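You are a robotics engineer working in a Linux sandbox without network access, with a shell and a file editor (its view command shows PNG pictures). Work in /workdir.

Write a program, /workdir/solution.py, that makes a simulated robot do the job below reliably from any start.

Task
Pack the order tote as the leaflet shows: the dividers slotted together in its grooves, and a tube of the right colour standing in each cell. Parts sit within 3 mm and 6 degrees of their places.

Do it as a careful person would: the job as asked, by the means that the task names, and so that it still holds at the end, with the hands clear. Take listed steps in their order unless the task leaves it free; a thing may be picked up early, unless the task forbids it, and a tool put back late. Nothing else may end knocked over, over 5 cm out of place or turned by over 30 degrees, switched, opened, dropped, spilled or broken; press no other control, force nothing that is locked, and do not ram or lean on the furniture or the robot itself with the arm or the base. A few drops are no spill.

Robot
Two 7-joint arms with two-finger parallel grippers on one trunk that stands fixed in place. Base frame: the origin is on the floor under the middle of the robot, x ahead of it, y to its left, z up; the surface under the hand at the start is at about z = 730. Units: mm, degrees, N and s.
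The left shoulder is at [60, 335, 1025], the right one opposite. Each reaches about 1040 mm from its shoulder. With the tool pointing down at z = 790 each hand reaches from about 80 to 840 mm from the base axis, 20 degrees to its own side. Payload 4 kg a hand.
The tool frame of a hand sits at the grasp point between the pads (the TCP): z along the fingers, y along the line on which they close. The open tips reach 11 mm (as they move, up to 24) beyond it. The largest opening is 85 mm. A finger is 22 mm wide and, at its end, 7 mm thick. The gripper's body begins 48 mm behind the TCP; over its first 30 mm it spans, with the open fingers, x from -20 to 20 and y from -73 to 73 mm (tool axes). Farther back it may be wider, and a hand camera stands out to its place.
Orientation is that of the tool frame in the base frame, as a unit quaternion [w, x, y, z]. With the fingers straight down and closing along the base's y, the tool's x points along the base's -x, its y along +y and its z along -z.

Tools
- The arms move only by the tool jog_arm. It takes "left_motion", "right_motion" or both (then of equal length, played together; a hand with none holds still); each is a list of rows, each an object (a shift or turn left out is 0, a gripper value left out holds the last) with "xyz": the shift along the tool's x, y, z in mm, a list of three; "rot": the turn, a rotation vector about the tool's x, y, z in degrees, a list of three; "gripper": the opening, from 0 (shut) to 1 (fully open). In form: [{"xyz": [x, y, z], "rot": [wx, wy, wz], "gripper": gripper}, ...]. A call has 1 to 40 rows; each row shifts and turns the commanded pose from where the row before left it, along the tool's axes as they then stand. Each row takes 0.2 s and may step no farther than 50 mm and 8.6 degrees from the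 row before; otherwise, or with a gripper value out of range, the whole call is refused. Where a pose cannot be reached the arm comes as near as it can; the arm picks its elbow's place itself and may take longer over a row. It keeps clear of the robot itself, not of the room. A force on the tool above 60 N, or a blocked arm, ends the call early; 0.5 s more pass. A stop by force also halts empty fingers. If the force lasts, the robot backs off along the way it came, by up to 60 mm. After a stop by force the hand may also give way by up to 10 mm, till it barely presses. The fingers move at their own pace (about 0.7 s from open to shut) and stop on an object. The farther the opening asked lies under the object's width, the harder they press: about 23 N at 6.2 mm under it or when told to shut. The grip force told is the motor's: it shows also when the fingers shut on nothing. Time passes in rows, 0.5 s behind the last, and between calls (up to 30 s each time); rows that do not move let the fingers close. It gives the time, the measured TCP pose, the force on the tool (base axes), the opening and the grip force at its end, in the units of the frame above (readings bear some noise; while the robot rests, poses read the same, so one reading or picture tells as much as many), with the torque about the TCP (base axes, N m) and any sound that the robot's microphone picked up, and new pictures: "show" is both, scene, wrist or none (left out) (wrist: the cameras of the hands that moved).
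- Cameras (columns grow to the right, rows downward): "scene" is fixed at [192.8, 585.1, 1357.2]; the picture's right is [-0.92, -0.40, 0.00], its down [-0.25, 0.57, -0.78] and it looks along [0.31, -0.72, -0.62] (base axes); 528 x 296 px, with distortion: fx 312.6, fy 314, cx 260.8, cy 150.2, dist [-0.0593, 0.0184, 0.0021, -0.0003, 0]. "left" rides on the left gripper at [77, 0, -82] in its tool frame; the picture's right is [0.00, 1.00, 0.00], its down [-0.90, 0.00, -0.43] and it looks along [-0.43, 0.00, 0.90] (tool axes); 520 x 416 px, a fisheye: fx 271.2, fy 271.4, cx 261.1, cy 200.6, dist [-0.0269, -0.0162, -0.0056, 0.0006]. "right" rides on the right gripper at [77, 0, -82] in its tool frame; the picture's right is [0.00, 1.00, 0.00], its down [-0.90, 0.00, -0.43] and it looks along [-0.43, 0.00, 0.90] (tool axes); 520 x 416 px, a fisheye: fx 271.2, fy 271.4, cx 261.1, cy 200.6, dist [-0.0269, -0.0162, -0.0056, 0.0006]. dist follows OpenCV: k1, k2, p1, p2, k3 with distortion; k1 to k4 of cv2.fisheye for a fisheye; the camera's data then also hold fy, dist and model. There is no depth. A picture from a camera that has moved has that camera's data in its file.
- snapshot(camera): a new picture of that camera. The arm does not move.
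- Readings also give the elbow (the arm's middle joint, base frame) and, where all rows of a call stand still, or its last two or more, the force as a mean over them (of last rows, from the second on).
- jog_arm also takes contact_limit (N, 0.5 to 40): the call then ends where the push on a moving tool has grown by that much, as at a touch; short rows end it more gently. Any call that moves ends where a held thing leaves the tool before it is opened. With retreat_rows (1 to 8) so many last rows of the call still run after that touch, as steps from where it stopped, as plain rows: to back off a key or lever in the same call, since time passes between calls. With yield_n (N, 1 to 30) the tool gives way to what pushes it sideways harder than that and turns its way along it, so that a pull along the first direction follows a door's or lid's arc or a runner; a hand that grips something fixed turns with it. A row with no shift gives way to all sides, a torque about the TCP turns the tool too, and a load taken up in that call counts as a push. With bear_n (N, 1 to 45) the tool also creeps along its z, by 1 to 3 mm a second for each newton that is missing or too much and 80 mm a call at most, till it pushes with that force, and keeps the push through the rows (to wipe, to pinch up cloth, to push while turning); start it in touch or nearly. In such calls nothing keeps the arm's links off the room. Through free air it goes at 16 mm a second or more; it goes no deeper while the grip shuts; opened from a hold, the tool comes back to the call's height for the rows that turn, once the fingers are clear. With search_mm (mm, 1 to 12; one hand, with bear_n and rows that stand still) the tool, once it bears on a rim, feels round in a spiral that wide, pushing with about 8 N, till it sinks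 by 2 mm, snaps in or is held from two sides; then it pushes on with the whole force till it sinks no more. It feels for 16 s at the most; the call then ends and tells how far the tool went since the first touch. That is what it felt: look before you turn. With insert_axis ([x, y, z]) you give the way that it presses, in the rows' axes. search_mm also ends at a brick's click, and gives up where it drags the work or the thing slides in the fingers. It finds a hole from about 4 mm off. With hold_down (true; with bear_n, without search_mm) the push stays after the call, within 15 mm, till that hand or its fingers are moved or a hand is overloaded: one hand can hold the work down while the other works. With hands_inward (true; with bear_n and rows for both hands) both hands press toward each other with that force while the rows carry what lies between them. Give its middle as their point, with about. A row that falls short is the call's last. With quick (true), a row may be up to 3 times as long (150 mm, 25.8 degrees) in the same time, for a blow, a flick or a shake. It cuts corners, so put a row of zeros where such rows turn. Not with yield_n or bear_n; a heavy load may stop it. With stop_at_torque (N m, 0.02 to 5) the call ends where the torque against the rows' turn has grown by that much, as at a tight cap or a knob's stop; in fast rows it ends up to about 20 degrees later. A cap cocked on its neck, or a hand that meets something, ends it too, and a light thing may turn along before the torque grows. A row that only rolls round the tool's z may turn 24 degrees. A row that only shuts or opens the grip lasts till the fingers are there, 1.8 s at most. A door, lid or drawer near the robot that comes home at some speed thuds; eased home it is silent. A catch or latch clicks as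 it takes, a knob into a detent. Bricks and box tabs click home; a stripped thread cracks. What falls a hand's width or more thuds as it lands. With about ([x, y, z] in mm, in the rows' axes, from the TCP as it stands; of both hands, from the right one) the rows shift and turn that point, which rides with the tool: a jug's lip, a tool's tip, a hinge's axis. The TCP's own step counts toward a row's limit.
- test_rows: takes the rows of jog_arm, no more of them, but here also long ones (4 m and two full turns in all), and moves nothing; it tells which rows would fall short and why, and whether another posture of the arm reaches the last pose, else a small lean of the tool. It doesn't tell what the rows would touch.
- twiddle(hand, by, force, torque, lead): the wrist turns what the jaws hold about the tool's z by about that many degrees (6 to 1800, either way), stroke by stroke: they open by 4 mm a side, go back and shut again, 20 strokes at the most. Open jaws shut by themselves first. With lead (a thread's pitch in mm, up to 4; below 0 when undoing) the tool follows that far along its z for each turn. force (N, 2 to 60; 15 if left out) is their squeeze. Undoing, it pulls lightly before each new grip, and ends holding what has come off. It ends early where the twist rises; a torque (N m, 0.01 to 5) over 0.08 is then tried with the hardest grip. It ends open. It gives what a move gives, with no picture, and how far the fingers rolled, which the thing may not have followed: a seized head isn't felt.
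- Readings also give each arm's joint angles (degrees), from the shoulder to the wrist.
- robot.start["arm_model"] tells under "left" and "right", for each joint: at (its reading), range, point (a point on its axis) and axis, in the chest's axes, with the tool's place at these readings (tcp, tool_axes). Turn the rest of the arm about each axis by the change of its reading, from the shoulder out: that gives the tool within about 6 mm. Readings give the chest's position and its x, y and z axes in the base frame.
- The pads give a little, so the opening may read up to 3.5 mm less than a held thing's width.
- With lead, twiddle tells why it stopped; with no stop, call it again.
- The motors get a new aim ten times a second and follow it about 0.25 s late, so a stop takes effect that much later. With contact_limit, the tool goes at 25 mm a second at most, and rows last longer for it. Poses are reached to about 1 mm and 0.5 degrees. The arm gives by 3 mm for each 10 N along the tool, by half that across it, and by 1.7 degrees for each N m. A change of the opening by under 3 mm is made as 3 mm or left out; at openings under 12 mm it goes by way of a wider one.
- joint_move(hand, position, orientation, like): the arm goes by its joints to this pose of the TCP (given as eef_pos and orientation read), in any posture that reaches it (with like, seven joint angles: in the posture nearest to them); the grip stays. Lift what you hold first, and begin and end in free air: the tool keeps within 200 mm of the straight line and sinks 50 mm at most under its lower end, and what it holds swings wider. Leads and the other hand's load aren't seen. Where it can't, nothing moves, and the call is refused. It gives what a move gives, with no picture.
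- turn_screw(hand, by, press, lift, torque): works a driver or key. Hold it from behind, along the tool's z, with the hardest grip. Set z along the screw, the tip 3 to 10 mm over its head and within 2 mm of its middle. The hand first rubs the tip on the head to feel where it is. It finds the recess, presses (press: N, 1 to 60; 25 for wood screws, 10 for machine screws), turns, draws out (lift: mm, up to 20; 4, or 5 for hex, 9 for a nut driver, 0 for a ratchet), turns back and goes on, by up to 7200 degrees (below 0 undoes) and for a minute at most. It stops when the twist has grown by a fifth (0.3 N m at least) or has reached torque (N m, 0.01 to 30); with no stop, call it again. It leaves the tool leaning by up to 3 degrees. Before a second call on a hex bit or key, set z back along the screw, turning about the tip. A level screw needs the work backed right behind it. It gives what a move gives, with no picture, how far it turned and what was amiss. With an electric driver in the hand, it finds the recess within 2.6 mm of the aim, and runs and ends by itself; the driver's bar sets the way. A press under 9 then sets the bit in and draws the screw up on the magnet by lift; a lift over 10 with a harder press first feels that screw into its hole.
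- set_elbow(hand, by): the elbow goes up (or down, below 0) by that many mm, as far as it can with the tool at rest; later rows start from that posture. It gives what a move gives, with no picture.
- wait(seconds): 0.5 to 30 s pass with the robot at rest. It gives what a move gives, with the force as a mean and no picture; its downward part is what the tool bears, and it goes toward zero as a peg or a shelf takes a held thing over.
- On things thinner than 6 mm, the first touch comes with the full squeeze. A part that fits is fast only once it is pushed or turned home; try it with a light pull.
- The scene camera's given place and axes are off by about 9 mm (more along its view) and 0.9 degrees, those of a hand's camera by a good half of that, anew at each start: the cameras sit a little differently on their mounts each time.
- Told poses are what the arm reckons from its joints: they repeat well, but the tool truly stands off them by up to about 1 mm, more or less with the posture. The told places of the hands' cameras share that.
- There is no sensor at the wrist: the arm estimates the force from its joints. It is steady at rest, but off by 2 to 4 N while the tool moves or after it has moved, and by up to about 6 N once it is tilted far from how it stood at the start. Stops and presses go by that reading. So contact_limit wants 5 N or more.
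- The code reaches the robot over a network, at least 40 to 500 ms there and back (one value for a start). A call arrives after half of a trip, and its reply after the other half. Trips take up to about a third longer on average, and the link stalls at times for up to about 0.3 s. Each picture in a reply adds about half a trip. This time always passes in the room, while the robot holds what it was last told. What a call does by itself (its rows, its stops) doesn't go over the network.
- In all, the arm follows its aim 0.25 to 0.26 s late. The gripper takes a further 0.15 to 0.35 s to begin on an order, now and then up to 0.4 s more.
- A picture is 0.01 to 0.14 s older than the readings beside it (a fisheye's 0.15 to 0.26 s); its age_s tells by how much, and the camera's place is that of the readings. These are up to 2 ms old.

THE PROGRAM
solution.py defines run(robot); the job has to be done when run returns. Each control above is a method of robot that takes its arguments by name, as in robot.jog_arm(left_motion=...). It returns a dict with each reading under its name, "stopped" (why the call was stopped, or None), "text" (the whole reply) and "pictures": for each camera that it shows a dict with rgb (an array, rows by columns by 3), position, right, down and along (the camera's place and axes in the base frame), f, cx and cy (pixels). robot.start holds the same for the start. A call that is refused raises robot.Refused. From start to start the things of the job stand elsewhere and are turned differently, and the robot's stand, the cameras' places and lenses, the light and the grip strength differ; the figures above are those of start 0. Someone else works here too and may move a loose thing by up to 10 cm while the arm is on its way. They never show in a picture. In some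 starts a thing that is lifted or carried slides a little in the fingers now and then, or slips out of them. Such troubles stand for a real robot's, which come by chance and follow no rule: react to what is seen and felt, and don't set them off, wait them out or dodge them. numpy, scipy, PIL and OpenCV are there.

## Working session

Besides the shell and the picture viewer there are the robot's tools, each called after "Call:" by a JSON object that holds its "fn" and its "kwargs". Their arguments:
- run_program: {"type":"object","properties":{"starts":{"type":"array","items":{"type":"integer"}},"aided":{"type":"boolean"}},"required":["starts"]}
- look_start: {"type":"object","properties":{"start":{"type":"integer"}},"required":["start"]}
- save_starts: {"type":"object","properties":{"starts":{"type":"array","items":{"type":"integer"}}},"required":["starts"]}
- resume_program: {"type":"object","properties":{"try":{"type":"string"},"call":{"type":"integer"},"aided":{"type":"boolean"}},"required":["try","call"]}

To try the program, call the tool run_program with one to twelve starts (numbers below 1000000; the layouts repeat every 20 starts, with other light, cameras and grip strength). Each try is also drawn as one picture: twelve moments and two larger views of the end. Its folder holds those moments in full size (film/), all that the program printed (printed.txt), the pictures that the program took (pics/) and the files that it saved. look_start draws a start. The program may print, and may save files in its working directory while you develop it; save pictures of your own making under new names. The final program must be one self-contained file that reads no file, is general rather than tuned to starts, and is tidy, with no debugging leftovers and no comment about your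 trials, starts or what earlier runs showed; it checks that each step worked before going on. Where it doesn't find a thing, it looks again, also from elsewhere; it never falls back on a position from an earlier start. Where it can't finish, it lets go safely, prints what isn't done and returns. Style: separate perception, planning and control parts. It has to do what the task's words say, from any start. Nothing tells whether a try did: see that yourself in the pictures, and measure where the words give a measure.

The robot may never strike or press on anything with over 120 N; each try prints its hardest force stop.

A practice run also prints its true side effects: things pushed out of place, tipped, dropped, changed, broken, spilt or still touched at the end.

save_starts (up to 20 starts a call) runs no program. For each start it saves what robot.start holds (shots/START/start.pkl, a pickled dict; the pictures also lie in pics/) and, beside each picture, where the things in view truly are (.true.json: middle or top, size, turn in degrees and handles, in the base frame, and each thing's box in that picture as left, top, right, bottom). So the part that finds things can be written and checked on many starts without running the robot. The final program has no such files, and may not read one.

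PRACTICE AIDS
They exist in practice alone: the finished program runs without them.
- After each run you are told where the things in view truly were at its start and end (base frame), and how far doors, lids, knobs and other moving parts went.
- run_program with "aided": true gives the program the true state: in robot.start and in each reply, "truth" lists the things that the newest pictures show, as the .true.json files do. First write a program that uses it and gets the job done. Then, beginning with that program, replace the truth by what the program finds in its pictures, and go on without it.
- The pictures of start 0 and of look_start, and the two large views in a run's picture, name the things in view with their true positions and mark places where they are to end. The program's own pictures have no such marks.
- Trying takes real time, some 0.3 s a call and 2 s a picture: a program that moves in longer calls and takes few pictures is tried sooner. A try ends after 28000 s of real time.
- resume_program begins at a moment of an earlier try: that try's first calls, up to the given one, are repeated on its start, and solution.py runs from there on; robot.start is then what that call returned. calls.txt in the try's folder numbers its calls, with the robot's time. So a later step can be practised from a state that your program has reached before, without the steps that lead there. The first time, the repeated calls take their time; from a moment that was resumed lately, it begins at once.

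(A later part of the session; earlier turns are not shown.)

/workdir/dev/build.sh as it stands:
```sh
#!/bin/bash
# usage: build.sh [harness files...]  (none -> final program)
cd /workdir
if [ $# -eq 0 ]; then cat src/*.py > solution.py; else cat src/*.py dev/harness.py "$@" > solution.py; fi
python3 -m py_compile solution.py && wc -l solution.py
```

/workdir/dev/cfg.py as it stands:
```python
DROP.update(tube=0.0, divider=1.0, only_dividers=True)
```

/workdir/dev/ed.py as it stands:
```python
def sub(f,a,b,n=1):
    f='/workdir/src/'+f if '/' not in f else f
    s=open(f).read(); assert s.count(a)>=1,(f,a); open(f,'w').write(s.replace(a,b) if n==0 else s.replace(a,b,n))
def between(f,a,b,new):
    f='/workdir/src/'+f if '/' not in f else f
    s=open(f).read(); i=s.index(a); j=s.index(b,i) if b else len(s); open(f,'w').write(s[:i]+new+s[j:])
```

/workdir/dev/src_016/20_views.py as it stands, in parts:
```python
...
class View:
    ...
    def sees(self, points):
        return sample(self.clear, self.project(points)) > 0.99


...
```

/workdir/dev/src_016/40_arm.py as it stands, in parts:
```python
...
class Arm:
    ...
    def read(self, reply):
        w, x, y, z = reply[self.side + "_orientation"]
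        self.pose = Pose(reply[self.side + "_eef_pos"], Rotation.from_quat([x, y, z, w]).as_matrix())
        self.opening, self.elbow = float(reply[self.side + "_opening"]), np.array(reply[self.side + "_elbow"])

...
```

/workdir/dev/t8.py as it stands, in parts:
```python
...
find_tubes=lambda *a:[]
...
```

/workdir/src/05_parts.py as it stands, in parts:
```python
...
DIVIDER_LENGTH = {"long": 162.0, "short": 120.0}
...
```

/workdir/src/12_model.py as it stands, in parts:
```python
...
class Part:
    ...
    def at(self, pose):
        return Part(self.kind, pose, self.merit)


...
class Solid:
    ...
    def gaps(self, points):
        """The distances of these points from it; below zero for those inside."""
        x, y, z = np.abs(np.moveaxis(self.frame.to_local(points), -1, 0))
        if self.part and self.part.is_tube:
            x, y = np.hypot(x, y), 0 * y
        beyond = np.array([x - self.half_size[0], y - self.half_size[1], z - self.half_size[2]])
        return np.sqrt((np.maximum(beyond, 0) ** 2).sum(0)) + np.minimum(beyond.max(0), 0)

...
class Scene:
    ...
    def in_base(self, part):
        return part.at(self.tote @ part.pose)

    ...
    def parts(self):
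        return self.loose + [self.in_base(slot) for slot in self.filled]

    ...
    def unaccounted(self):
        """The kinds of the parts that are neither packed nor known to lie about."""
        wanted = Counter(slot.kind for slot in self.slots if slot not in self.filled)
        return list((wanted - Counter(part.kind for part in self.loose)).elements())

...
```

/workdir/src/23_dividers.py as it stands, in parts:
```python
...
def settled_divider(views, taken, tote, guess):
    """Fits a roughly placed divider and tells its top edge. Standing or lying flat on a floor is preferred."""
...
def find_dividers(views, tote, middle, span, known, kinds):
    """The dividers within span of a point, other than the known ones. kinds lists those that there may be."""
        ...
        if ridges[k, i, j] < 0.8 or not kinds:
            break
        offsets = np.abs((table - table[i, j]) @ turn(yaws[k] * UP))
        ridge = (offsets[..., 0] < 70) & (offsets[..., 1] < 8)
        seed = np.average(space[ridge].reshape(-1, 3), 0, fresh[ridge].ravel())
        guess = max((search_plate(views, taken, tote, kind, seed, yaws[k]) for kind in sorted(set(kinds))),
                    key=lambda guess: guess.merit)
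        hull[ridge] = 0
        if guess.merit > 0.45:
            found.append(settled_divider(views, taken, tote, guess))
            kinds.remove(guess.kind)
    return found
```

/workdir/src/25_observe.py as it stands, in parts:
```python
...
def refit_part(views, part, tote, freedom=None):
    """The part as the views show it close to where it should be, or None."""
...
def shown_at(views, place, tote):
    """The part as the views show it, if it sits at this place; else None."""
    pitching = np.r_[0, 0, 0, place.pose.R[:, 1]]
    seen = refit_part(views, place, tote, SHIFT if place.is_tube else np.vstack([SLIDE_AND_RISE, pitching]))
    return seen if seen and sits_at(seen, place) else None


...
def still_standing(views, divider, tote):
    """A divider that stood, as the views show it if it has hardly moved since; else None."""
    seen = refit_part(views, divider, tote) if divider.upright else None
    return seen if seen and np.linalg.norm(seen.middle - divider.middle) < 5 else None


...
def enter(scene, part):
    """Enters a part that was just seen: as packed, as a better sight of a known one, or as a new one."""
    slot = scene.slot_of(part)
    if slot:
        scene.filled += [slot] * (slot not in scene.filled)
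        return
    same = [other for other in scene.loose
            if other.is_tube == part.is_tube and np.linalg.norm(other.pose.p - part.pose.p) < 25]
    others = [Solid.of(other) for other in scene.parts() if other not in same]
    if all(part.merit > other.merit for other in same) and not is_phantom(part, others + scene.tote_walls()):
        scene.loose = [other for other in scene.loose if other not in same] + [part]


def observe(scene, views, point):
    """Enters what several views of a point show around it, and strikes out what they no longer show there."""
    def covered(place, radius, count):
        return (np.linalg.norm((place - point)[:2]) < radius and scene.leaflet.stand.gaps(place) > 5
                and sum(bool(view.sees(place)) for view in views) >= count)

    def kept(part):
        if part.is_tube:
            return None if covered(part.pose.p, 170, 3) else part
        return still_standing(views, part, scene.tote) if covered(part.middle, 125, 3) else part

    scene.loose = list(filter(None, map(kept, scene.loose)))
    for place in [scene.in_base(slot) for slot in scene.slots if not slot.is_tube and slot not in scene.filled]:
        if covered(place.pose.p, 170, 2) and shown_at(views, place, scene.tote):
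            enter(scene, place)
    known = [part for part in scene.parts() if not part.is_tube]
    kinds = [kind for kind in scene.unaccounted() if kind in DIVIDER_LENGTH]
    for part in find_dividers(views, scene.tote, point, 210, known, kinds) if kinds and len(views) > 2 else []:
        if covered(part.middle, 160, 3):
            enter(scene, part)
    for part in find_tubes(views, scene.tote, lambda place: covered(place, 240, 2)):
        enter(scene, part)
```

```bash
cd /workdir && cat > /tmp/e3.py <<'E'
exec(open('/workdir/dev/ed.py').read())
between('25_observe.py','def observe(',None,'''def observe(scene, views, point):
    """Enters what several views of a point show around it, and strikes out what they no longer show there."""
    def covered(place, radius, count):
        return (np.linalg.norm((place - point)[:2]) < radius and scene.leaflet.stand.gaps(place) > 5
                and sum(bool(view.sees(place)) for view in views) >= count)

    earlier = [part for part in scene.loose
               if (covered(part.pose.p, 170, 3) if part.is_tube else covered(part.middle, 125, 3))]
    scene.loose = [part for part in scene.loose if part not in earlier]
    stood = {part: still_standing(views, part, scene.tote) for part in earlier if part.upright and not part.is_tube}
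    scene.loose += filter(None, stood.values())
    for place in [scene.in_base(slot) for slot in scene.slots if not slot.is_tube and slot not in scene.filled]:
        if covered(place.pose.p, 170, 2) and shown_at(views, place, scene.tote):
            enter(scene, place)
    known = [part for part in scene.parts() if not part.is_tube]
    kinds = [kind for kind in scene.unaccounted() if kind in DIVIDER_LENGTH]
    for part in find_dividers(views, scene.tote, point, 210, known, kinds) if kinds and len(views) > 2 else []:
        if covered(part.middle, 160, 3):
            enter(scene, part)
    for part, seen in stood.items():
        if not seen and part.kind in scene.unaccounted():
            enter(scene, part.at(part.pose, 0.0))     # it may be hidden by one that leans on it
    for part in find_tubes(views, scene.tote, lambda place: covered(place, 240, 2)):
        enter(scene, part)


''')
sub('25_observe.py','enter(scene, part.at(part.pose, 0.0))     #','scene.loose.append(part)    #')
sub('25_observe.py','''    seen = refit_part(views, divider, tote) if divider.upright else None
''','''    seen = refit_part(views, divider, tote)
''')
sub('23_dividers.py','''        if guess.merit > 0.45:
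            found.append(settled_divider(views, taken, tote, guess))
            kinds.remove(guess.kind)
''','''        divider = settled_divider(views, taken, tote, guess) if guess.merit > 0.45 else None
        if divider and divider.merit > 0.52:
            found.append(divider)
            kinds.remove(divider.kind)
''')
E
python3 /tmp/e3.py; python3 dev/t8.py 016_start413 14 | tail -n +6; cat /tmp/f1.txt; grep -hoE "^PLAN -?1 (long|short)\[[^]]*\][^>]* m0\.[0-5][0-9]" runs/01[2-6]*/log.txt | awk '{print $NF}' | sort | uniq -c
```

```text
  take long[ 495. -226.  763.] m0.68
5 [439.  25.] 0 short[ 316. -225.  763.] m0.88; short[ 450. -226.  763.] m0.71; short[ 405. -226.  763.] m0.78; long[ 361. -225.  763.] m0.80 2s
6 [475. -83.] 0 short[ 316. -225.  763.] m0.88; short[ 450. -226.  763.] m0.71; short[ 405. -226.  763.] m0.78; long[ 361. -225.  763.] m0.80; long[ 475. -226.  754.] t78 y91 m0.73 1s
  take long[ 361. -225.  763.] m0.80
  take long[ 475. -226.  754.] t78 y91 m0.73
7 [440.  25.] 1 short[ 316. -225.  763.] m0.88; short[ 450. -226.  763.] m0.71; short[ 405. -226.  763.] m0.78 2s
8 [ 494. -300.] 1 short[ 316. -225.  763.] m0.88; short[ 406. -225.  763.] m0.90; long[ 475. -227.  757.] t75 y90 m0.80 1s
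  take long[ 475. -227.  757.] t75 y90 m0.80
9 [441.  25.] 1 short[ 316. -225.  763.] m0.88; short[ 406. -225.  763.] m0.90 2s
10 [ 510. -278.] 1 short[ 316. -225.  763.] m0.88; short[ 405. -225.  763.] m0.91; long[ 474. -226.  756.] t79 y90 m0.67 2s
  take long[ 474. -226.  756.] t79 y90 m0.67
11 [441.  25.] 1 short[ 316. -225.  763.] m0.88; short[ 405. -225.  763.] m0.91 2s
12 [ 494. -300.] 1 short[ 316. -225.  763.] m0.88; short[ 406. -225.  763.] m0.82; short[ 448. -225.  763.] m0.70 1s
13 [ 438. -365.] 1 short[ 316. -225.  763.] m0.88; short[ 406. -225.  763.] m0.82; short[ 448. -225.  763.] m0.70 1s
0 short [ -42. -262.  -40.] tilt 90 RH strain 0.1 bend 40 z 1049 2s
1 short [ -62. -253.  -33.] tilt 73 RD strain 0.0 bend 45 z 1023 0s
2 long [  63. -256.  -40.] tilt 90 RH strain 0.2 bend 51 z 1049 2s
3 long [  34. -255.  -29.] tilt 61 RH strain 0.2 bend 60 z 1049 2s
4 short [-170. -227.  -40.] tilt 90 RH strain 0.2 bend 38 z 1049 2s
5 short [-119. -267.  -40.] tilt 90 RH strain 0.2 bend 28 z 1049 2s
6 short [  -6. -265.  -22.] tilt 38 RD strain 0.0 bend 31 z 1023 0s
7 short [ -16. -253.  -33.] tilt 71 RD strain 0.2 bend 36 z 1015 0s
8 long [ -99. -262.  -28.] tilt 58 RH strain 0.1 bend 62 z 1049 2s
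9 short [-100. -247.  -40.] tilt 90 RH strain 0.2 bend 41 z 1049 3s
10 short [-154. -261.  -40.] tilt 90 RH strain 0.2 bend 27 z 1049 2s
11 long [ -11. -244.  -23.] tilt 40 RH strain 1.0 bend 34 z 1049 1s
12 long [  28. -232.  -22.] tilt 38 RD strain inf bend 33 z 1025 0s
13 short [-104. -255.  -40.] tilt 90 RH strain 0.1 bend 36 z 1049 2s
14 short [-128. -249.  -40.] tilt 90 RH strain 0.1 bend 41 z 1049 2s
15 short [-141. -248.  -40.] tilt 90 RH strain 0.1 bend 49 z 1049 2s
16 short [-168. -257.  -40.] tilt 90 RH strain 0.1 bend 33 z 1049 2s
17 short [ -69. -244.  -40.] tilt 90 RH strain 0.2 bend 33 z 1049 2s
18 long [  33. -237.  -24.] tilt 45 LD strain 0.4 bend 30 z 1025 0s
19 short [ -18. -249.  -23.] tilt 40 RD strain 0.2 bend 23 z 1015 0s
20 long [ -61. -257.  -33.] tilt 72 RH strain 0.2 bend 38 z 1049 2s
22 long [ -91. -257.  -40.] tilt 90 RH strain 0.2 bend 43 z 1049 2s
23 short [-106. -263.  -23.] tilt 41 RH strain 0.2 bend 59 z 1049 3s
24 long [-102. -251.  -23.] tilt 43 RH strain 0.2 bend 53 z 1049 3s
25 long [  37. -263.  -30.] tilt 65 RH strain 0.6 bend 59 z 1049 3s
26 short [ -11. -252.  -27.] tilt 56 RD strain 0.1 bend 26 z 1023 0s
      1 m0.43
      1 m0.49
      1 m0.56
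      1 m0.59
```

```bash
cd /workdir && cat > /tmp/e4.py <<'E'
exec(open('/workdir/dev/ed.py').read())
sub('25_observe.py','''    same = [other for other in scene.loose
            if other.is_tube == part.is_tube and np.linalg.norm(other.pose.p - part.pose.p) < 25]
''','''    same = [other for other in scene.loose
            if other.is_tube and part.is_tube and np.linalg.norm(other.pose.p - part.pose.p) < 25]
''')
E
python3 /tmp/e4.py; python3 dev/t8.py 016_start413 14 | tail -n +11; grep -E "^PLAN -?1 (long|short)\[[^]]*\][^>]* m0\.[0-5][0-9]" runs/01[2-6]*/log.txt | cut -c1-150; tail -n 14 /tmp/f1.txt
```

```text
7 [440.  25.] 1 short[ 316. -225.  763.] m0.88; short[ 450. -226.  763.] m0.71; short[ 405. -226.  763.] m0.78 1s
8 [ 494. -300.] 1 short[ 316. -225.  763.] m0.88; short[ 448. -225.  763.] m0.66; short[ 406. -225.  763.] m0.90; long[ 475. -227.  757.] t75 y90 m0.80 1s
  take long[ 475. -227.  757.] t75 y90 m0.80
9 [441.  25.] 1 short[ 316. -225.  763.] m0.88; short[ 448. -225.  763.] m0.66; short[ 406. -225.  763.] m0.90 1s
10 [ 510. -278.] 1 short[ 316. -225.  763.] m0.88; short[ 447. -225.  763.] m0.57; short[ 405. -225.  763.] m0.91; long[ 474. -226.  755.] t78 y90 m0.81 1s
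  take long[ 474. -226.  755.] t78 y90 m0.81
11 [441.  25.] 1 short[ 316. -225.  763.] m0.88; short[ 447. -225.  763.] m0.57; short[ 405. -225.  763.] m0.91 1s
12 [ 494. -300.] 1 short[ 316. -225.  763.] m0.88; short[ 448. -225.  763.] m0.63; short[ 406. -225.  763.] m0.82; long[ 476. -226.  756.] t74 y90 m0.82 1s
13 [ 438. -365.] 1 short[ 316. -225.  763.] m0.88; short[ 448. -225.  763.] m0.63; short[ 406. -225.  763.] m0.82; long[ 476. -226.  756.] t74 y90 m0.82 0s
runs/013_start211/log.txt:PLAN -1 long[ 594.9 -174.9  763. ] m0.59 -> long [21.  0. -2.] open 25 grip [0. 0. 4.] 
runs/016_start405/log.txt:PLAN -1 short[ 450.  -275.2  763. ] m0.56 -> short [ 0. 42. -2.] open 25 grip [0. 0. 4.] 
runs/016_start413/log.txt:PLAN -1 long[ 467.4 -224.8  772.3] z[-0.91, -0.0, 0.41] x[-0.06, 0.99, -0.13] m0.49 -> long [-21.   0.  -2.] open 59 grip [-
runs/016_start413/log.txt:PLAN -1 long[ 448.3 -246.8  779.9] z[0.13, 0.04, 0.99] x[0.02, 1.0, -0.04] m0.43 -> long [-21.   0.  -2.] open 25 grip [0. 0
19 short [ -18. -249.  -23.] tilt 40 RD strain 0.2 bend 23 z 1015 0s
20 long [ -61. -257.  -33.] tilt 72 RH strain 0.2 bend 38 z 1049 2s
22 long [ -91. -257.  -40.] tilt 90 RH strain 0.2 bend 43 z 1049 2s
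23 short [-106. -263.  -23.] tilt 41 RH strain 0.2 bend 59 z 1049 3s
24 long [-102. -251.  -23.] tilt 43 RH strain 0.2 bend 53 z 1049 3s
25 long [  37. -263.  -30.] tilt 65 RH strain 0.6 bend 59 z 1049 3s
26 short [ -11. -252.  -27.] tilt 56 RD strain 0.1 bend 26 z 1023 0s
28 short [ -74. -258.  -40.] tilt 90 RH strain 0.2 bend 34 z 1049 2s
29 long [  28. -240.  -23.] tilt 41 RH strain 0.4 bend 56 z 1049 2s
30 long [  70. -249.  -40.] tilt 90 RH strain 0.1 bend 47 z 1049 2s
31 short [-112. -267.  -40.] tilt 90 RH strain 0.1 bend 36 z 1049 2s
32 long [ -66. -271.  -40.] tilt 90 RH strain 0.2 bend 37 z 1049 1s
33 short [  -0. -280.  -29.] tilt 60 RD strain 0.1 bend 26 z 1023 0s
34 long [-105. -246.  -22.] tilt 39 RH strain 0.3 bend 61 z 1049 2s
```

```bash
cd /workdir && dev/build.sh dev/trace.py dev/drops.py dev/cfg.py
```

```text
2195 solution.py
```

Call:
{"fn": "run_program", "kwargs": {"starts": [402,413,418,407,409,416], "aided": true}}

```text
start 402: the program ran to its end; ended at 864 s after 395 calls; force stops 0; side effects: none; picture: runs/017_start402/film.png
truly, at the start (base frame, mm): long divider middle [410.0, -225.0, 763.0], turned -90.0 degrees; long divider middle [545.0, -225.0, 763.0], turned -90.0 degrees; short divider middle [365.0, -225.0, 763.0], turned -90.0 degrees; short divider middle [455.0, -225.0, 763.0], turned -90.0 degrees; short divider middle [500.0, -225.0, 763.0], turned -90.0 degrees; red capped tube middle [646.0, 288.0, 768.0], turned 111.0 degrees; red capped tube middle [420.0, 326.0, 777.0], turned -55.0 degrees; blue capped tube middle [419.0, 188.0, 777.0], turned -34.0 degrees; green capped tube middle [419.0, 256.0, 777.0], turned -77.0 degrees; yellow capped tube middle [492.0, 189.0, 777.0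], turned -70.0 degrees; red capped tube middle [490.0, 260.0, 777.0], turned -91.0 degrees; blue capped tube middle [562.0, 190.0, 777.0], turned -108.0 degrees; blue capped tube middle [560.0, 259.0, 777.0], turned -73.0 degrees; yellow capped tube middle [350.0, 324.0, 777.0], turned -118.0 degrees; yellow capped tube middle [490.0, 324.0, 777.0], turned -69.0 degrees; red capped tube middle [349.0, 190.0, 777.0], turned -67.0 degrees
truly, at the end (base frame, mm): long divider middle [481.0, 28.0, 767.0], turned -88.0 degrees; long divider middle [523.0, 29.0, 767.0], turned -88.0 degrees; short divider middle [500.0, 71.0, 767.0], turned 2.0 degrees; short divider middle [501.0, 29.0, 767.0], turned 2.0 degrees; short divider middle [503.0, -13.0, 767.0], turned 2.0 degrees; red capped tube middle [646.0, 288.0, 768.0], turned 111.0 degrees; red capped tube middle [423.0, 327.0, 777.0], turned -54.0 degrees; blue capped tube middle [426.0, 189.0, 777.0], turned -32.0 degrees; green capped tube middle [424.0, 257.0, 777.0], turned -75.0 degrees; yellow capped tube middle [499.0, 192.0, 777.0], turned -69.0 degrees; red capped tube middle [495.0, 262.0, 777.0], turned -89.0 degrees; blue capped tube middle [569.0, 195.0, 777.0], turned -106.0 degrees; blue capped tube middle [565.0, 264.0, 777.0], turned -71.0 degrees; yellow capped tube middle [354.0, 323.0, 777.0], turned -116.0 degrees; yellow capped tube middle [493.0, 327.0, 777.0], turned -67.0 degrees; red capped tube middle [356.0, 189.0, 777.0], turned -65.0 degrees
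The tote is packed.

start 413: the program ran to its end; ended at 513 s after 217 calls; force stops 0; side effects: none; picture: runs/017_start413/film.png
truly, at the start (base frame, mm): long divider middle [360.0, -225.0, 763.0], turned -90.0 degrees; long divider middle [495.0, -225.0, 763.0], turned -90.0 degrees; short divider middle [315.0, -225.0, 763.0], turned -90.0 degrees; short divider middle [405.0, -225.0, 763.0], turned -90.0 degrees; short divider middle [450.0, -225.0, 763.0], turned -90.0 degrees; red capped tube middle [613.0, 279.0, 768.0], turned 84.0 degrees; red capped tube middle [370.0, 326.0, 777.0], turned -55.0 degrees; blue capped tube middle [369.0, 188.0, 777.0], turned -34.0 degrees; green capped tube middle [369.0, 256.0, 777.0], turned -77.0 degrees; yellow capped tube middle [432.0, 158.0, 777.0], turned 46.0 degrees; red capped tube middle [440.0, 260.0, 777.0], turned -91.0 degrees; blue capped tube middle [512.0, 190.0, 777.0], turned -108.0 degrees; blue capped tube middle [510.0, 259.0, 777.0], turned -73.0 degrees; yellow capped tube middle [300.0, 324.0, 777.0], turned -118.0 degrees; yellow capped tube middle [440.0, 324.0, 777.0], turned -69.0 degrees; red capped tube middle [299.0, 190.0, 777.0], turned -67.0 degrees
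truly, at the end (base frame, mm): long divider middle [462.0, 26.0, 767.0], turned -90.0 degrees; long divider middle [525.0, -224.0, 750.0], turned -90.0 degrees; short divider middle [315.0, -225.0, 763.0], turned -90.0 degrees; short divider middle [405.0, -225.0, 763.0], turned -90.0 degrees; short divider middle [450.0, -225.0, 763.0], turned -90.0 degrees; red capped tube middle [613.0, 279.0, 768.0], turned 84.0 degrees; red capped tube middle [370.0, 326.0, 777.0], turned -55.0 degrees; blue capped tube middle [369.0, 188.0, 777.0], turned -34.0 degrees; green capped tube middle [369.0, 256.0, 777.0], turned -77.0 degrees; yellow capped tube middle [432.0, 158.0, 777.0], turned 46.0 degrees; red capped tube middle [440.0, 260.0, 777.0], turned -91.0 degrees; blue capped tube middle [512.0, 190.0, 777.0], turned -108.0 degrees; blue capped tube middle [510.0, 259.0, 777.0], turned -73.0 degrees; yellow capped tube middle [300.0, 324.0, 777.0], turned -118.0 degrees; yellow capped tube middle [440.0, 324.0, 777.0], turned -69.0 degrees; red capped tube middle [299.0, 190.0, 777.0], turned -67.0 degrees
Stopped: a long divider could not be brought into its place.
Not finished. Still to be packed: long divider, short divider, short divider, short divider.

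start 418: the program ran to its end; ended at 479 s after 204 calls; force stops 0; side effects: none; picture: runs/017_start418/film.png
truly, at the start (base frame, mm): long divider middle [410.0, -375.0, 763.0], turned -90.0 degrees; long divider middle [545.0, -375.0, 763.0], turned -90.0 degrees; short divider middle [365.0, -375.0, 763.0], turned -90.0 degrees; short divider middle [455.0, -375.0, 763.0], turned -90.0 degrees; short divider middle [500.0, -375.0, 763.0], turned -90.0 degrees; red capped tube middle [560.0, 175.0, 777.0], turned -42.0 degrees; red capped tube middle [420.0, 176.0, 777.0], turned -55.0 degrees; blue capped tube middle [419.0, 38.0, 777.0], turned -34.0 degrees; green capped tube middle [419.0, 106.0, 777.0], turned -77.0 degrees; yellow capped tube middle [492.0, 39.0, 777.0], turned -70.0 degrees; red capped tube middle [490.0, 110.0, 777.0], turned -91.0 degrees; blue capped tube middle [562.0, 40.0, 777.0], turned -108.0 degrees; blue capped tube middle [560.0, 109.0, 777.0], turned -73.0 degrees; yellow capped tube middle [350.0, 174.0, 777.0], turned -118.0 degrees; yellow capped tube middle [490.0, 174.0, 777.0], turned -69.0 degrees; red capped tube middle [349.0, 40.0, 777.0], turned -67.0 degrees
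truly, at the end (base frame, mm): long divider middle [512.0, -124.0, 767.0], turned -90.0 degrees; long divider middle [576.0, -373.0, 750.0], turned -90.0 degrees; short divider middle [365.0, -375.0, 763.0], turned -90.0 degrees; short divider middle [455.0, -375.0, 763.0], turned -90.0 degrees; short divider middle [500.0, -375.0, 763.0], turned -90.0 degrees; red capped tube middle [560.0, 175.0, 777.0], turned -42.0 degrees; red capped tube middle [420.0, 176.0, 777.0], turned -55.0 degrees; blue capped tube middle [419.0, 38.0, 777.0], turned -34.0 degrees; green capped tube middle [419.0, 106.0, 777.0], turned -77.0 degrees; yellow capped tube middle [492.0, 39.0, 777.0], turned -70.0 degrees; red capped tube middle [490.0, 110.0, 777.0], turned -91.0 degrees; blue capped tube middle [562.0, 40.0, 777.0], turned -108.0 degrees; blue capped tube middle [560.0, 109.0, 777.0], turned -73.0 degrees; yellow capped tube middle [350.0, 174.0, 777.0], turned -118.0 degrees; yellow capped tube middle [490.0, 174.0, 777.0], turned -69.0 degrees; red capped tube middle [349.0, 40.0, 777.0], turned -67.0 degrees
Stopped: a long divider could not be brought into its place.
Not finished. Still to be packed: long divider, short divider, short divider, short divider.

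start 407: the program ran to its end; ended at 787 s after 308 calls; force stops 0; side effects: none; picture: runs/017_start407/film.png
truly, at the start (base frame, mm): long divider middle [360.0, -325.0, 763.0], turned -90.0 degrees; long divider middle [495.0, -325.0, 763.0], turned -90.0 degrees; short divider middle [315.0, -325.0, 763.0], turned -90.0 degrees; short divider middle [405.0, -325.0, 763.0], turned -90.0 degrees; short divider middle [450.0, -325.0, 763.0], turned -90.0 degrees; red capped tube middle [510.0, 225.0, 777.0], turned -42.0 degrees; red capped tube middle [370.0, 226.0, 777.0], turned -55.0 degrees; blue capped tube middle [369.0, 88.0, 777.0], turned -34.0 degrees; green capped tube middle [369.0, 156.0, 777.0], turned -77.0 degrees; yellow capped tube middle [442.0, 89.0, 777.0], turned -70.0 degrees; red capped tube middle [440.0, 160.0, 777.0], turned -91.0 degrees; blue capped tube middle [512.0, 90.0, 777.0], turned -108.0 degrees; blue capped tube middle [510.0, 159.0, 777.0], turned -73.0 degrees; yellow capped tube middle [300.0, 224.0, 777.0], turned -118.0 degrees; yellow capped tube middle [440.0, 224.0, 777.0], turned -69.0 degrees; red capped tube middle [299.0, 90.0, 777.0], turned -67.0 degrees
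truly, at the end (base frame, mm): long divider middle [462.0, -76.0, 767.0], turned -90.0 degrees; long divider middle [420.0, -75.0, 767.0], turned -90.0 degrees; short divider middle [441.0, -76.0, 767.0], turned 0.0 degrees; short divider middle [441.0, -118.0, 767.0], turned 0.0 degrees; short divider middle [441.0, -33.0, 767.0], turned 180.0 degrees; red capped tube middle [510.0, 225.0, 777.0], turned -42.0 degrees; red capped tube middle [370.0, 226.0, 777.0], turned -55.0 degrees; blue capped tube middle [369.0, 88.0, 777.0], turned -34.0 degrees; green capped tube middle [369.0, 156.0, 777.0], turned -77.0 degrees; yellow capped tube middle [442.0, 89.0, 777.0], turned -70.0 degrees; red capped tube middle [440.0, 160.0, 777.0], turned -91.0 degrees; blue capped tube middle [512.0, 90.0, 777.0], turned -108.0 degrees; blue capped tube middle [510.0, 159.0, 777.0], turned -73.0 degrees; yellow capped tube middle [300.0, 224.0, 777.0], turned -118.0 degrees; yellow capped tube middle [440.0, 224.0, 777.0], turned -69.0 degrees; red capped tube middle [299.0, 90.0, 777.0], turned -67.0 degrees
The tote is packed.

start 409: the program ran to its end; ended at 491 s after 209 calls; force stops 0; side effects: none; picture: runs/017_start409/film.png
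truly, at the start (base frame, mm): long divider middle [360.0, -275.0, 763.0], turned -90.0 degrees; long divider middle [495.0, -275.0, 763.0], turned -90.0 degrees; short divider middle [315.0, -275.0, 763.0], turned -90.0 degrees; short divider middle [405.0, -275.0, 763.0], turned -90.0 degrees; short divider middle [450.0, -275.0, 763.0], turned -90.0 degrees; red capped tube middle [595.0, 267.0, 747.0], turned -91.0 degrees; red capped tube middle [370.0, 276.0, 777.0], turned -55.0 degrees; blue capped tube middle [369.0, 138.0, 777.0], turned -34.0 degrees; green capped tube middle [369.0, 206.0, 777.0], turned -77.0 degrees; yellow capped tube middle [442.0, 139.0, 777.0], turned -70.0 degrees; red capped tube middle [440.0, 209.0, 777.0], turned -91.0 degrees; blue capped tube middle [512.0, 140.0, 777.0], turned -108.0 degrees; blue capped tube middle [510.0, 209.0, 777.0], turned -73.0 degrees; yellow capped tube middle [300.0, 274.0, 777.0], turned -118.0 degrees; yellow capped tube middle [440.0, 274.0, 777.0], turned -69.0 degrees; red capped tube middle [299.0, 140.0, 777.0], turned -67.0 degrees
truly, at the end (base frame, mm): long divider middle [461.0, -25.0, 767.0], turned -90.0 degrees; long divider middle [525.0, -273.0, 750.0], turned -90.0 degrees; short divider middle [315.0, -275.0, 763.0], turned -90.0 degrees; short divider middle [405.0, -275.0, 763.0], turned -90.0 degrees; short divider middle [450.0, -275.0, 763.0], turned -90.0 degrees; red capped tube middle [595.0, 267.0, 747.0], turned -91.0 degrees; red capped tube middle [370.0, 276.0, 777.0], turned -55.0 degrees; blue capped tube middle [369.0, 138.0, 777.0], turned -34.0 degrees; green capped tube middle [369.0, 206.0, 777.0], turned -77.0 degrees; yellow capped tube middle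 [442.0, 139.0, 777.0], turned -70.0 degrees; red capped tube middle [440.0, 209.0, 777.0], turned -91.0 degrees; blue capped tube middle [512.0, 140.0, 777.0], turned -108.0 degrees; blue capped tube middle [510.0, 209.0, 777.0], turned -73.0 degrees; yellow capped tube middle [300.0, 274.0, 777.0], turned -118.0 degrees; yellow capped tube middle [440.0, 274.0, 777.0], turned -69.0 degrees; red capped tube middle [299.0, 140.0, 777.0], turned -67.0 degrees
Stopped: a long divider could not be brought into its place.
Not finished. Still to be packed: long divider, short divider, short divider, short divider.

start 416: the program ran to its end; ended at 880 s after 360 calls; force stops 0; side effects: none; picture: runs/017_start416/film.png
truly, at the start (base frame, mm): long divider middle [360.0, -375.0, 763.0], turned -90.0 degrees; long divider middle [495.0, -375.0, 763.0], turned -90.0 degrees; short divider middle [315.0, -375.0, 763.0], turned -90.0 degrees; short divider middle [405.0, -375.0, 763.0], turned -90.0 degrees; short divider middle [450.0, -375.0, 763.0], turned -90.0 degrees; red capped tube middle [619.0, 201.0, 768.0], turned 99.0 degrees; red capped tube middle [370.0, 176.0, 777.0], turned -55.0 degrees; blue capped tube middle [369.0, 38.0, 777.0], turned -34.0 degrees; green capped tube middle [369.0, 106.0, 777.0], turned -77.0 degrees; yellow capped tube middle [442.0, 39.0, 777.0], turned -70.0 degrees; red capped tube middle [440.0, 110.0, 777.0], turned -91.0 degrees; blue capped tube middle [512.0, 40.0, 777.0], turned -108.0 degrees; blue capped tube middle [510.0, 109.0, 777.0], turned -73.0 degrees; yellow capped tube middle [300.0, 174.0, 777.0], turned -118.0 degrees; yellow capped tube middle [440.0, 174.0, 777.0],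 turned -69.0 degrees; red capped tube middle [299.0, 40.0, 777.0], turned -67.0 degrees
truly, at the end (base frame, mm): long divider middle [460.0, -125.0, 767.0], turned -89.0 degrees; long divider middle [418.0, -126.0, 767.0], turned 91.0 degrees; short divider middle [440.0, -167.0, 767.0], turned 1.0 degrees; short divider middle [439.0, -83.0, 767.0], turned 1.0 degrees; short divider middle [439.0, -125.0, 767.0], turned 1.0 degrees; red capped tube middle [619.0, 201.0, 768.0], turned 99.0 degrees; red capped tube middle [370.0, 176.0, 777.0], turned -55.0 degrees; blue capped tube middle [369.0, 38.0, 777.0], turned -34.0 degrees; green capped tube middle [368.0, 106.0, 777.0], turned -77.0 degrees; yellow capped tube middle [441.0, 39.0, 777.0], turned -70.0 degrees; red capped tube middle [440.0, 110.0, 777.0], turned -91.0 degrees; blue capped tube middle [512.0, 40.0, 777.0], turned -108.0 degrees; blue capped tube middle [510.0, 109.0, 777.0], turned -73.0 degrees; yellow capped tube middle [300.0, 174.0, 777.0], turned -118.0 degrees; yellow capped tube middle [440.0, 174.0, 777.0], turned -69.0 degrees; red capped tube middle [314.0, -180.0, 777.0], turned -82.0 degrees
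The tote is packed.
```

```bash
cd /workdir && for s in 413 409; do echo == $s; grep -E "^(PLAN|PRINT|DROP|ODD .*z\[|REFIT (pick|hand))" runs/017_start$s/log.txt | cut -c1-230 | uniq -c | head -12; done; for s in 402 407 416; do echo == $s; grep -E "^(PLAN|PRINT|DROP)" runs/017_start$s/log.txt | sed -E 's/ z\[[^]]*\] x\[[^]]*\]/ T/' | cut -c1-150 | uniq -c; done
```

```text
== 413
      1 PLAN -1 long[ 495.3 -225.5  763. ] m0.67 -> long [21.  0. -2.] open 25 grip [0. 0. 4.] 
      1 REFIT pick long[ 495.3 -225.5  763. ] m0.67 => [0.4 0.1 0. ] m0.74
      1 DROP long divider row 2 [476. -82. 863.]
      1 PRINT Setback: (test) dropped a long divider.
      1 ODD long[ 525.3 -225.1  749.1] z[0.93, -0.0, -0.38] x[-0.0, 1.0, -0.01] m0.87 || TRUE long[ 525. -224.  750.] t115 y-90
      1 PLAN -1 long[ 361.  -225.5  763. ] m0.79 -> long [21.  0. -2.] open 25 grip [0. 0. 4.] 
      1 REFIT pick long[ 361.  -225.5  763. ] m0.79 => [-0.5  0.9  0. ] m0.74
      1 PRINT Setback: no long divider can be taken.
      1 ODD long[ 525.3 -225.1  749.1] z[0.93, -0.0, -0.38] x[-0.0, 1.0, -0.01] m0.87 || TRUE long[ 525. -224.  750.] t115 y-90
      1 ODD long[ 525.1 -225.3  749.5] z[0.92, 0.0, -0.4] x[-0.0, 1.0, 0.01] m0.95 || TRUE long[ 525. -224.  750.] t115 y-90
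      1 PRINT Setback: no long divider can be taken.
      1 ODD long[ 525.1 -225.3  749.5] z[0.92, 0.0, -0.4] x[-0.0, 1.0, 0.01] m0.95 || TRUE long[ 525. -224.  750.] t115 y-90
== 409
      1 ODD red[594.6 266.  747. ] z[1.0, -0.0, 0.0] x[-0.0, -0.0, -1.0] m0.88 || TRUE red[595. 267. 747.] t90 y-91
      2 ODD red[595.5 267.5 747. ] z[1.0, -0.03, 0.0] x[0.0, 0.03, -1.0] m0.95 || TRUE red[595. 267. 747.] t90 y-91
      1 PLAN -1 long[ 494.8 -276.1  763. ] m0.63 -> long [21.  0. -2.] open 25 grip [0. 0. 4.] 
      1 REFIT pick long[ 494.8 -276.1  763. ] m0.63 => [-0.3  0.2  0. ] m0.79
      1 DROP long divider row 0 [ 484. -204.  863.]
      1 PRINT Setback: (test) dropped a long divider.
      1 ODD red[595.5 267.5 747. ] z[1.0, -0.03, 0.0] x[0.0, 0.03, -1.0] m0.95 || TRUE long[ 525. -273.  750.] t115 y-90; red[595. 267. 747.] t90 y-91
      1 ODD red[595.5 267.5 747. ] z[1.0, -0.03, 0.0] x[0.0, 0.03, -1.0] m0.95; long[ 524.3 -274.   749.2] z[0.91, -0.0, -0.4] x[0.01, 1.0, 0.0] m0.96 || TRUE long[ 525. -273.  750.] t115 y-90; red[595. 267. 747.] t90 y-91
      1 PLAN -1 long[ 360.4 -275.3  763. ] m0.80 -> long [21.  0. -2.] open 25 grip [0. 0. 4.] 
      1 REFIT pick long[ 360.4 -275.3  763. ] m0.80 => [-1.  -0.2  0. ] m0.80
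      1 PRINT Setback: no long divider can be taken.
      1 ODD red[595.5 267.5 747. ] z[1.0, -0.03, 0.0] x[0.0, 0.03, -1.0] m0.95; long[ 524.3 -274.   749.2] z[0.91, -0.0, -0.4] x[0.01, 1.0, 0.0] m0.96 || TRUE long[ 525. -273.  750.] t114 y-90; red[595. 267. 747.] t90 y-91
== 402
      1 PLAN -1 long[ 544.9 -225.1  763. ] m0.62 -> long [21.  0. -2.] open 25 grip [0. 0. 4.] 
      1 DROP long divider row 8 [510.  25. 857.]
      1 PRINT Setback: (test) dropped a long divider.
      1 PLAN -1 long[512.6  12.7 793.7] T m0.93 -> long [21.  0. -2.] open 25 grip [0. 0. 4.] 
      1 PLAN -1 long[ 410.4 -225.   763. ] m0.82 -> long [-21.   0.  -2.] open 25 grip [0. 0. 4.] 
      1 DROP long divider row 1 [ 435. -117.  862.]
      1 PRINT Setback: (test) dropped a long divider.
      1 PLAN -1 long[ 430.8 -226.2  756.9] T m0.66 -> long [-21.   0.  -2.] open 59 grip [ 74.   8. -22.] HO [420.  146.1 960. ]
      1 PLAN -1 short[ 499.8 -225.   763. ] m0.65 -> short [ 0. 42. -2.] open 25 grip [0. 0. 4.] 
      1 DROP short divider row 1 [ 497. -152.  864.]
      1 PRINT Setback: (test) dropped a short divider.
      1 PLAN -1 short[ 365.1 -224.8  763. ] m0.84 -> short [ 0. 42. -2.] open 25 grip [0. 0. 4.] 
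      1 PLAN -1 short[ 452.1 -224.8  763. ] m0.53 -> short [ 0.  0. -2.] open 25 grip [0. 0. 4.] 
      1 DROP short divider row 12 [491.  26. 856.]
      1 PRINT Setback: (test) dropped a short divider.
      1 PLAN -1 short[488.3  10.5 795.2] T m0.95 -> short [ 0.  0. -2.] open 59 grip [-46.  20. -24.] HO [420.  145.9 960. ]
      1 PRINT Setback: a short divider slipped out of the right hand.
      1 PLAN -1 short[489.3  13.2 795.3] T m0.95 -> short [ 0.  0. -2.] open 59 grip [-46. -20. -24.] HO [420.  144.9 960. ]
      1 PLAN -1 short[ 479.7 -224.9  755.9] T m0.77 -> short [  0. -42.  -2.] open 59 grip [  0. -14. -24.] HO [420.  145.5 960. ]
      1 PRINT Setback: the fingers missed a short divider.
      1 PLAN -1 short[ 472.6 -223.   763. ] m0.74 -> short [  0. -42.  -2.] open 25 grip [0. 0. 4.] 
      1 DROP short divider row 1 [ 480. -171.  863.]
      1 PRINT Setback: (test) dropped a short divider.
      1 PLAN -1 short[ 450.  -223.1  752.5] T m0.86 -> short [  0. -42.  -2.] open 59 grip [ 46.  20. -24.] HO [420.  148.4 960. ]
      1 PRINT Setback: a short divider slipped out of the right hand.
      1 PLAN 1 short[453.7  78.1 796.7] T m0.92 -> short [  0. -42.  -2.] open 59 grip [-46.  14. -24.] HO [420. 148. 960.]
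      1 PRINT The tote is packed.
== 407
      1 PLAN -1 long[ 494.6 -325.1  763. ] m0.64 -> long [21.  0. -2.] open 25 grip [0. 0. 4.] 
      1 DROP long divider row 1 [ 480. -218.  863.]
      1 PRINT Setback: (test) dropped a long divider.
      1 PLAN -1 long[ 360.1 -324.6  763. ] m0.85 -> long [21.  0. -2.] open 25 grip [0. 0. 4.] 
      1 PLAN -1 long[ 491.7 -325.8  774. ] T m0.76 -> long [-21.   0.  -2.] open 25 grip [0. 0. 4.] 
      1 DROP long divider row 6 [419. -75. 857.]
      1 PRINT Setback: (test) dropped a long divider.
      1 PLAN -1 long[407.5 -87.6 775.7] T m0.89 -> long [-21.   0.  -2.] open 59 grip [-65. -20. -24.] HO [420.   45.2 960. ]
      1 PRINT Setback: the fingers missed a long divider.
      1 PLAN -1 long[412.5 -85.6 777. ] T m0.96 -> long [-21.   0.  -2.] open 59 grip [-45. -19. -24.] HO [420.   44.4 960. ]
      1 PLAN -1 short[ 449.5 -324.4  763. ] m0.60 -> short [ 0. 42. -2.] open 25 grip [0. 0. 4.] 
      1 DROP short divider row 9 [441. -59. 863.]
      1 PRINT Setback: (test) dropped a short divider.
      1 PLAN -1 short[ 440.4 -115.6  793.6] T m0.97 -> short [ 0. 42. -2.] open 55 grip [-46.  14. -24.] HO [420.   44.3 960. ]
      1 PLAN -1 short[ 404.9 -324.9  763. ] m0.79 -> short [ 0.  0. -2.] open 25 grip [0. 0. 4.] 
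      1 DROP short divider row 2 [ 417. -242.  863.]
      1 PRINT Setback: (test) dropped a short divider.
      1 PLAN -1 short[ 314.9 -324.4  763. ] m0.85 -> short [ 0.  0. -2.] open 25 grip [0. 0. 4.] 
      1 PLAN -1 short[ 379.6 -324.7  752.5] T m0.87 -> short [  0. -42.  -2.] open 59 grip [-46. -20. -24.] HO [420.   44.5 960. ]
      1 PRINT Setback: a short divider slipped out of the right hand.
      1 PLAN -1 short[ 380.5 -325.1  752.5] T m0.91 -> short [  0. -42.  -2.] open 59 grip [-46. -20. -24.] HO [420.   44.1 960. ]
      1 DROP short divider row 25 [ 441. -118.  858.]
      1 PRINT Setback: (test) dropped a short divider.
      1 PRINT The tote is packed.
== 416
      1 PLAN -1 long[ 494.9 -374.6  763. ] m0.68 -> long [21.  0. -2.] open 25 grip [0. 0. 4.] 
      1 DROP long divider row 2 [ 476. -232.  863.]
      1 PRINT Setback: (test) dropped a long divider.
      1 PLAN -1 long[ 360.1 -374.7  763. ] m0.82 -> long [21.  0. -2.] open 25 grip [0. 0. 4.] 
      1 PLAN -1 long[ 494.8 -376.4  763. ] m0.65 -> long [-21.   0.  -2.] open 25 grip [0. 0. 4.] 
      1 DROP long divider row 1 [ 462. -269.  863.]
      1 PRINT Setback: (test) dropped a long divider.
      1 PLAN -1 long[ 494.9 -374.5  763. ] m0.64 -> long [-21.   0.  -2.] open 25 grip [0. 0. 4.] 
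      1 PLAN -1 short[ 449.8 -374.8  763. ] m0.70 -> short [ 0. 42. -2.] open 25 grip [0. 0. 4.] 
      1 DROP short divider row 2 [ 447. -278.  862.]
      1 PRINT Setback: (test) dropped a short divider.
      1 PLAN -1 short[ 402.2 -375.2  763. ] m0.52 -> short [ 0. 42. -2.] open 25 grip [0. 0. 4.] 
      1 PLAN -1 short[ 314.7 -374.9  763. ] m0.85 -> short [ 0.  0. -2.] open 25 grip [0. 0. 4.] 
      1 DROP short divider row 0 [ 334. -332.  864.]
      1 PRINT Setback: (test) dropped a short divider.
      1 PLAN -1 short[ 324.3 -374.5  752.5] T m0.93 -> short [ 0.  0. -2.] open 59 grip [-46.  20. -24.] HO [420.   -5.3 960. ]
      1 PRINT Setback: a short divider slipped out of the right hand.
      1 PLAN -1 short[ 426.5 -376.2  752.5] T m0.87 -> short [ 0.  0. -2.] open 59 grip [-46. -20. -24.] HO [420.   -5.3 960. ]
      1 PLAN 1 short[285.7   1.6 740.5] T m0.79 -> short [  0. -42.  -2.] open 59 grip [-46.  20. -24.] HO [420.   -5.1 960. ]
      1 PRINT Setback: a short divider slipped out of the left hand.
      1 PLAN 1 red[298.7  40.  777. ] m0.98 -> red [-126.   36.   22.] open 51 grip [0. 0. 4.] 
      1 PLAN 1 red[313.7 -90.  777. ] m0.98 -> red [-126.  -54.   22.] open 51 grip [0. 0. 4.] 
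      1 PLAN 1 short[352.7 -14.6 740.5] T m0.85 -> short [  0. -42.  -2.] open 59 grip [-46. -20. -24.] HO [420.   -4.6 960. ]
      1 PRINT The tote is packed.
```

```bash
cd /workdir && for s in 402 407 416; do grep -B9 "slipped out" runs/017_start$s/log.txt | sed -E 's/ J \[.*E \[[^]]*\]//' | cut -c1-130; done
```

```text
PLAN -1 short[488.3  10.5 795.2] z[0.04, 0.99, 0.11] x[-1.0, 0.05, -0.03] m0.95 -> short [ 0.  0. -2.] open 59 grip [-46.  20. -24
  #187 r t417 [549.1 -35.8 903.7] y-143 [ 6.  4. -0.] o59.1 F [1. 0. 0.]  
  #188 r t419 [532.4  -2.5 901.7] y177 [ 6. -2.  0.] o59.1 F [1. 0. 1.] PIC pick 
REFIT pick short[488.3  10.5 795.2] z[0.04, 0.99, 0.11] x[-1.0, 0.05, -0.03] m0.95 => [0.7 0.2 0. ] m0.54
  #189 r t420 [534.   -2.4 900.7] y178 [ 6. -2.  0.] o59.1 F [1. 1. 1.]  
  #190 r t421 [534.3   1.8 860.8] y178 [ 6. -2.  0.] o59.1 F [ 1.  2. -0.]  
  #191 r t424 [534.1   6.9 811.3] y178 [ 6. -2.  0.] o59.1 F [ 2. -1.  1.]  
  #192 r t426 [535.    7.3 813.9] y178 [ 6. -2.  0.] o48.0 F [ 2. -1.  4.]  
  #193 r t428 [534.6   6.8 840.1] y178 [ 6. -2.  0.] o37.2 F [ 1. -0. -0.]  STOP  row 6 (right hand): the held thing left the tool
PRINT Setback: a short divider slipped out of the right hand.
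--
  #334 r set_elbow t736 [404.1  21.3 912.5] y165 [57. 21. -0.] o48.0 F [3. 4. 0.]  
  #335 r t739 [384.6 113.5 936.7] y-161 [85. 30. -0.] o48.0 F [ 5.  2. -0.]  
  #336 l t741 [ 405.3  297.4 1041.6] y153  o85.2 F [-0.  1.  1.]  
  #337 l t743 [ 409.3  185.3 1049.5] y-161  o85.2 F [0. 3. 0.] PIC hand_over 
  #338 l t745 [ 436.   110.2 1049.2] y-160  o85.2 F [-2.  2. -0.] PIC hand_over 
  #339 l t747 [ 420.7  147.3 1048.9] y-160  o25.2 F [-2.  2.  1.]  
  #340 l t748 [421.3 148.2 996. ] y-160  o25.2 F [-0.  1.  3.]  
  #341 l t750 [420.9 146.9 963.6] y-160  o25.2 F [-1.  3.  2.]  
  #342 l t752 [420.3 150.1 962.6] y-160  o3.3 F [-1.  4.  1.]  STOP  row 1 (right hand): the held thing left the tool; the command
PRINT Setback: a short divider slipped out of the right hand.
  #247 r t630 [ 378.3 -370.3  856.9] y-92  o59.2 F [-0.  0. -0.] PIC pick 
REFIT pick short[ 379.6 -324.7  752.5] z[-1.0, 0.03, 0.0] x[0.03, 1.0, 0.0] m0.87 => [ 0.3 -0.1  0. ] m0.68
  #248 r t631 [ 379.7 -371.1  856.9] y-91  o59.2 F [-0. -0.  2.]  
  #249 r t633 [ 379.3 -371.1  817.3] y-91  o59.2 F [ 0. -1.  0.]  
  #250 r t636 [ 379.4 -371.2  769.9] y-91  o59.2 F [-2.  0.  2.]  STOP  row 11 (right hand): the force on the tool changed by as m
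  #251 r t637 [ 379.5 -371.4  772.1] y-91  o59.2 F [-1.  1.  0.]  
  #252 r t639 [ 379.2 -371.4  772.5] y-91  o48.0 F [0. 0. 0.]  
  #253 r t641 [ 378.9 -371.   777.8] y-91  o22.1 F [-2.  0. 16.]  STOP  row 2 (right hand): the force on the tool changed by as mu
  #254 r t642 [ 380.1 -370.8  777.7] y-91  o0.0 F [0. 1. 2.]  STOP  row 3 (right hand): the force on the tool changed by as much a
PRINT Setback: a short divider slipped out of the right hand.
  #205 r t511 [ 423.3 -145.   902. ] y152 [63.  0. -0.] o48.0 F [-1. -2.  2.]  
  #206 r set_elbow t513 [ 423.  -145.   902.1] y152 [63. -0.  0.] o48.0 F [-2. -0.  2.]  
  #207 r t515 [466.6 -23.8 934.6] y-180 [90.  0. -0.] o48.0 F [-2. -2.  2.]  
  #208 l t518 [ 411.3  143.3 1041.2] y142  o85.2 F [1. 0. 1.]  
  #209 l t520 [ 419.1   35.1 1048.3] y180  o85.2 F [-1.  1.  2.] PIC hand_over 
  #210 l t522 [ 421.6  -43.9 1047.8] y180  o85.2 F [0. 0. 0.] PIC hand_over 
  #211 l t524 [ 419.5   -0.5 1046.7] y-179 [-2. -0.  0.] o24.8 F [ 1. -0. -1.]  
  #212 l t526 [420.2  -2.8 994.1] y-179 [-2. -0.  0.] o24.8 F [ 1. -2.  2.]  
  #213 l t528 [420.2  -3.1 962.4] y-179 [-2. -0.  0.] o24.8 F [ 0. -0.  2.]  STOP  row 8 (right hand): the held thing left the too
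PRINT Setback: a short divider slipped out of the right hand.
--
  #266 l t653 [241.5  16.1 845.1] y163  o59.2 F [-2. -0. -0.] PIC pick 
REFIT pick short[285.7   1.6 740.5] z[-0.29, -0.96, 0.0] x[0.96, -0.29, 0.0] m0.79 => [ 0.3 -0.4  0. ] m0.64
  #267 l t655 [241.2  13.5 845.3] y164  o59.2 F [ 0. -1.  0.]  
  #268 l t656 [241.6  13.5 805.5] y164  o59.2 F [ 2. -0.  1.]  
  #269 l t659 [242.2  13.2 758.1] y164  o59.2 F [-0.  0.  3.]  STOP  row 11 (left hand): the force on the tool changed by as much 
  #270 l t660 [242.   13.1 760. ] y164  o59.2 F [-1. -1.  0.]  
  #271 l t663 [241.8  12.9 760.3] y164  o48.0 F [-1. -0.  1.]  
  #272 l t666 [242.2  13.  815.2] y164  o48.0 F [-1. -2. -1.]  
  #273 l t669 [312.9  21.7 893.1] y162 [-43.  15.   0.] o37.2 F [ 2. -1.  0.]  STOP  row 8 (left hand): the held thing left the to
PRINT Setback: a short divider slipped out of the left hand.
```

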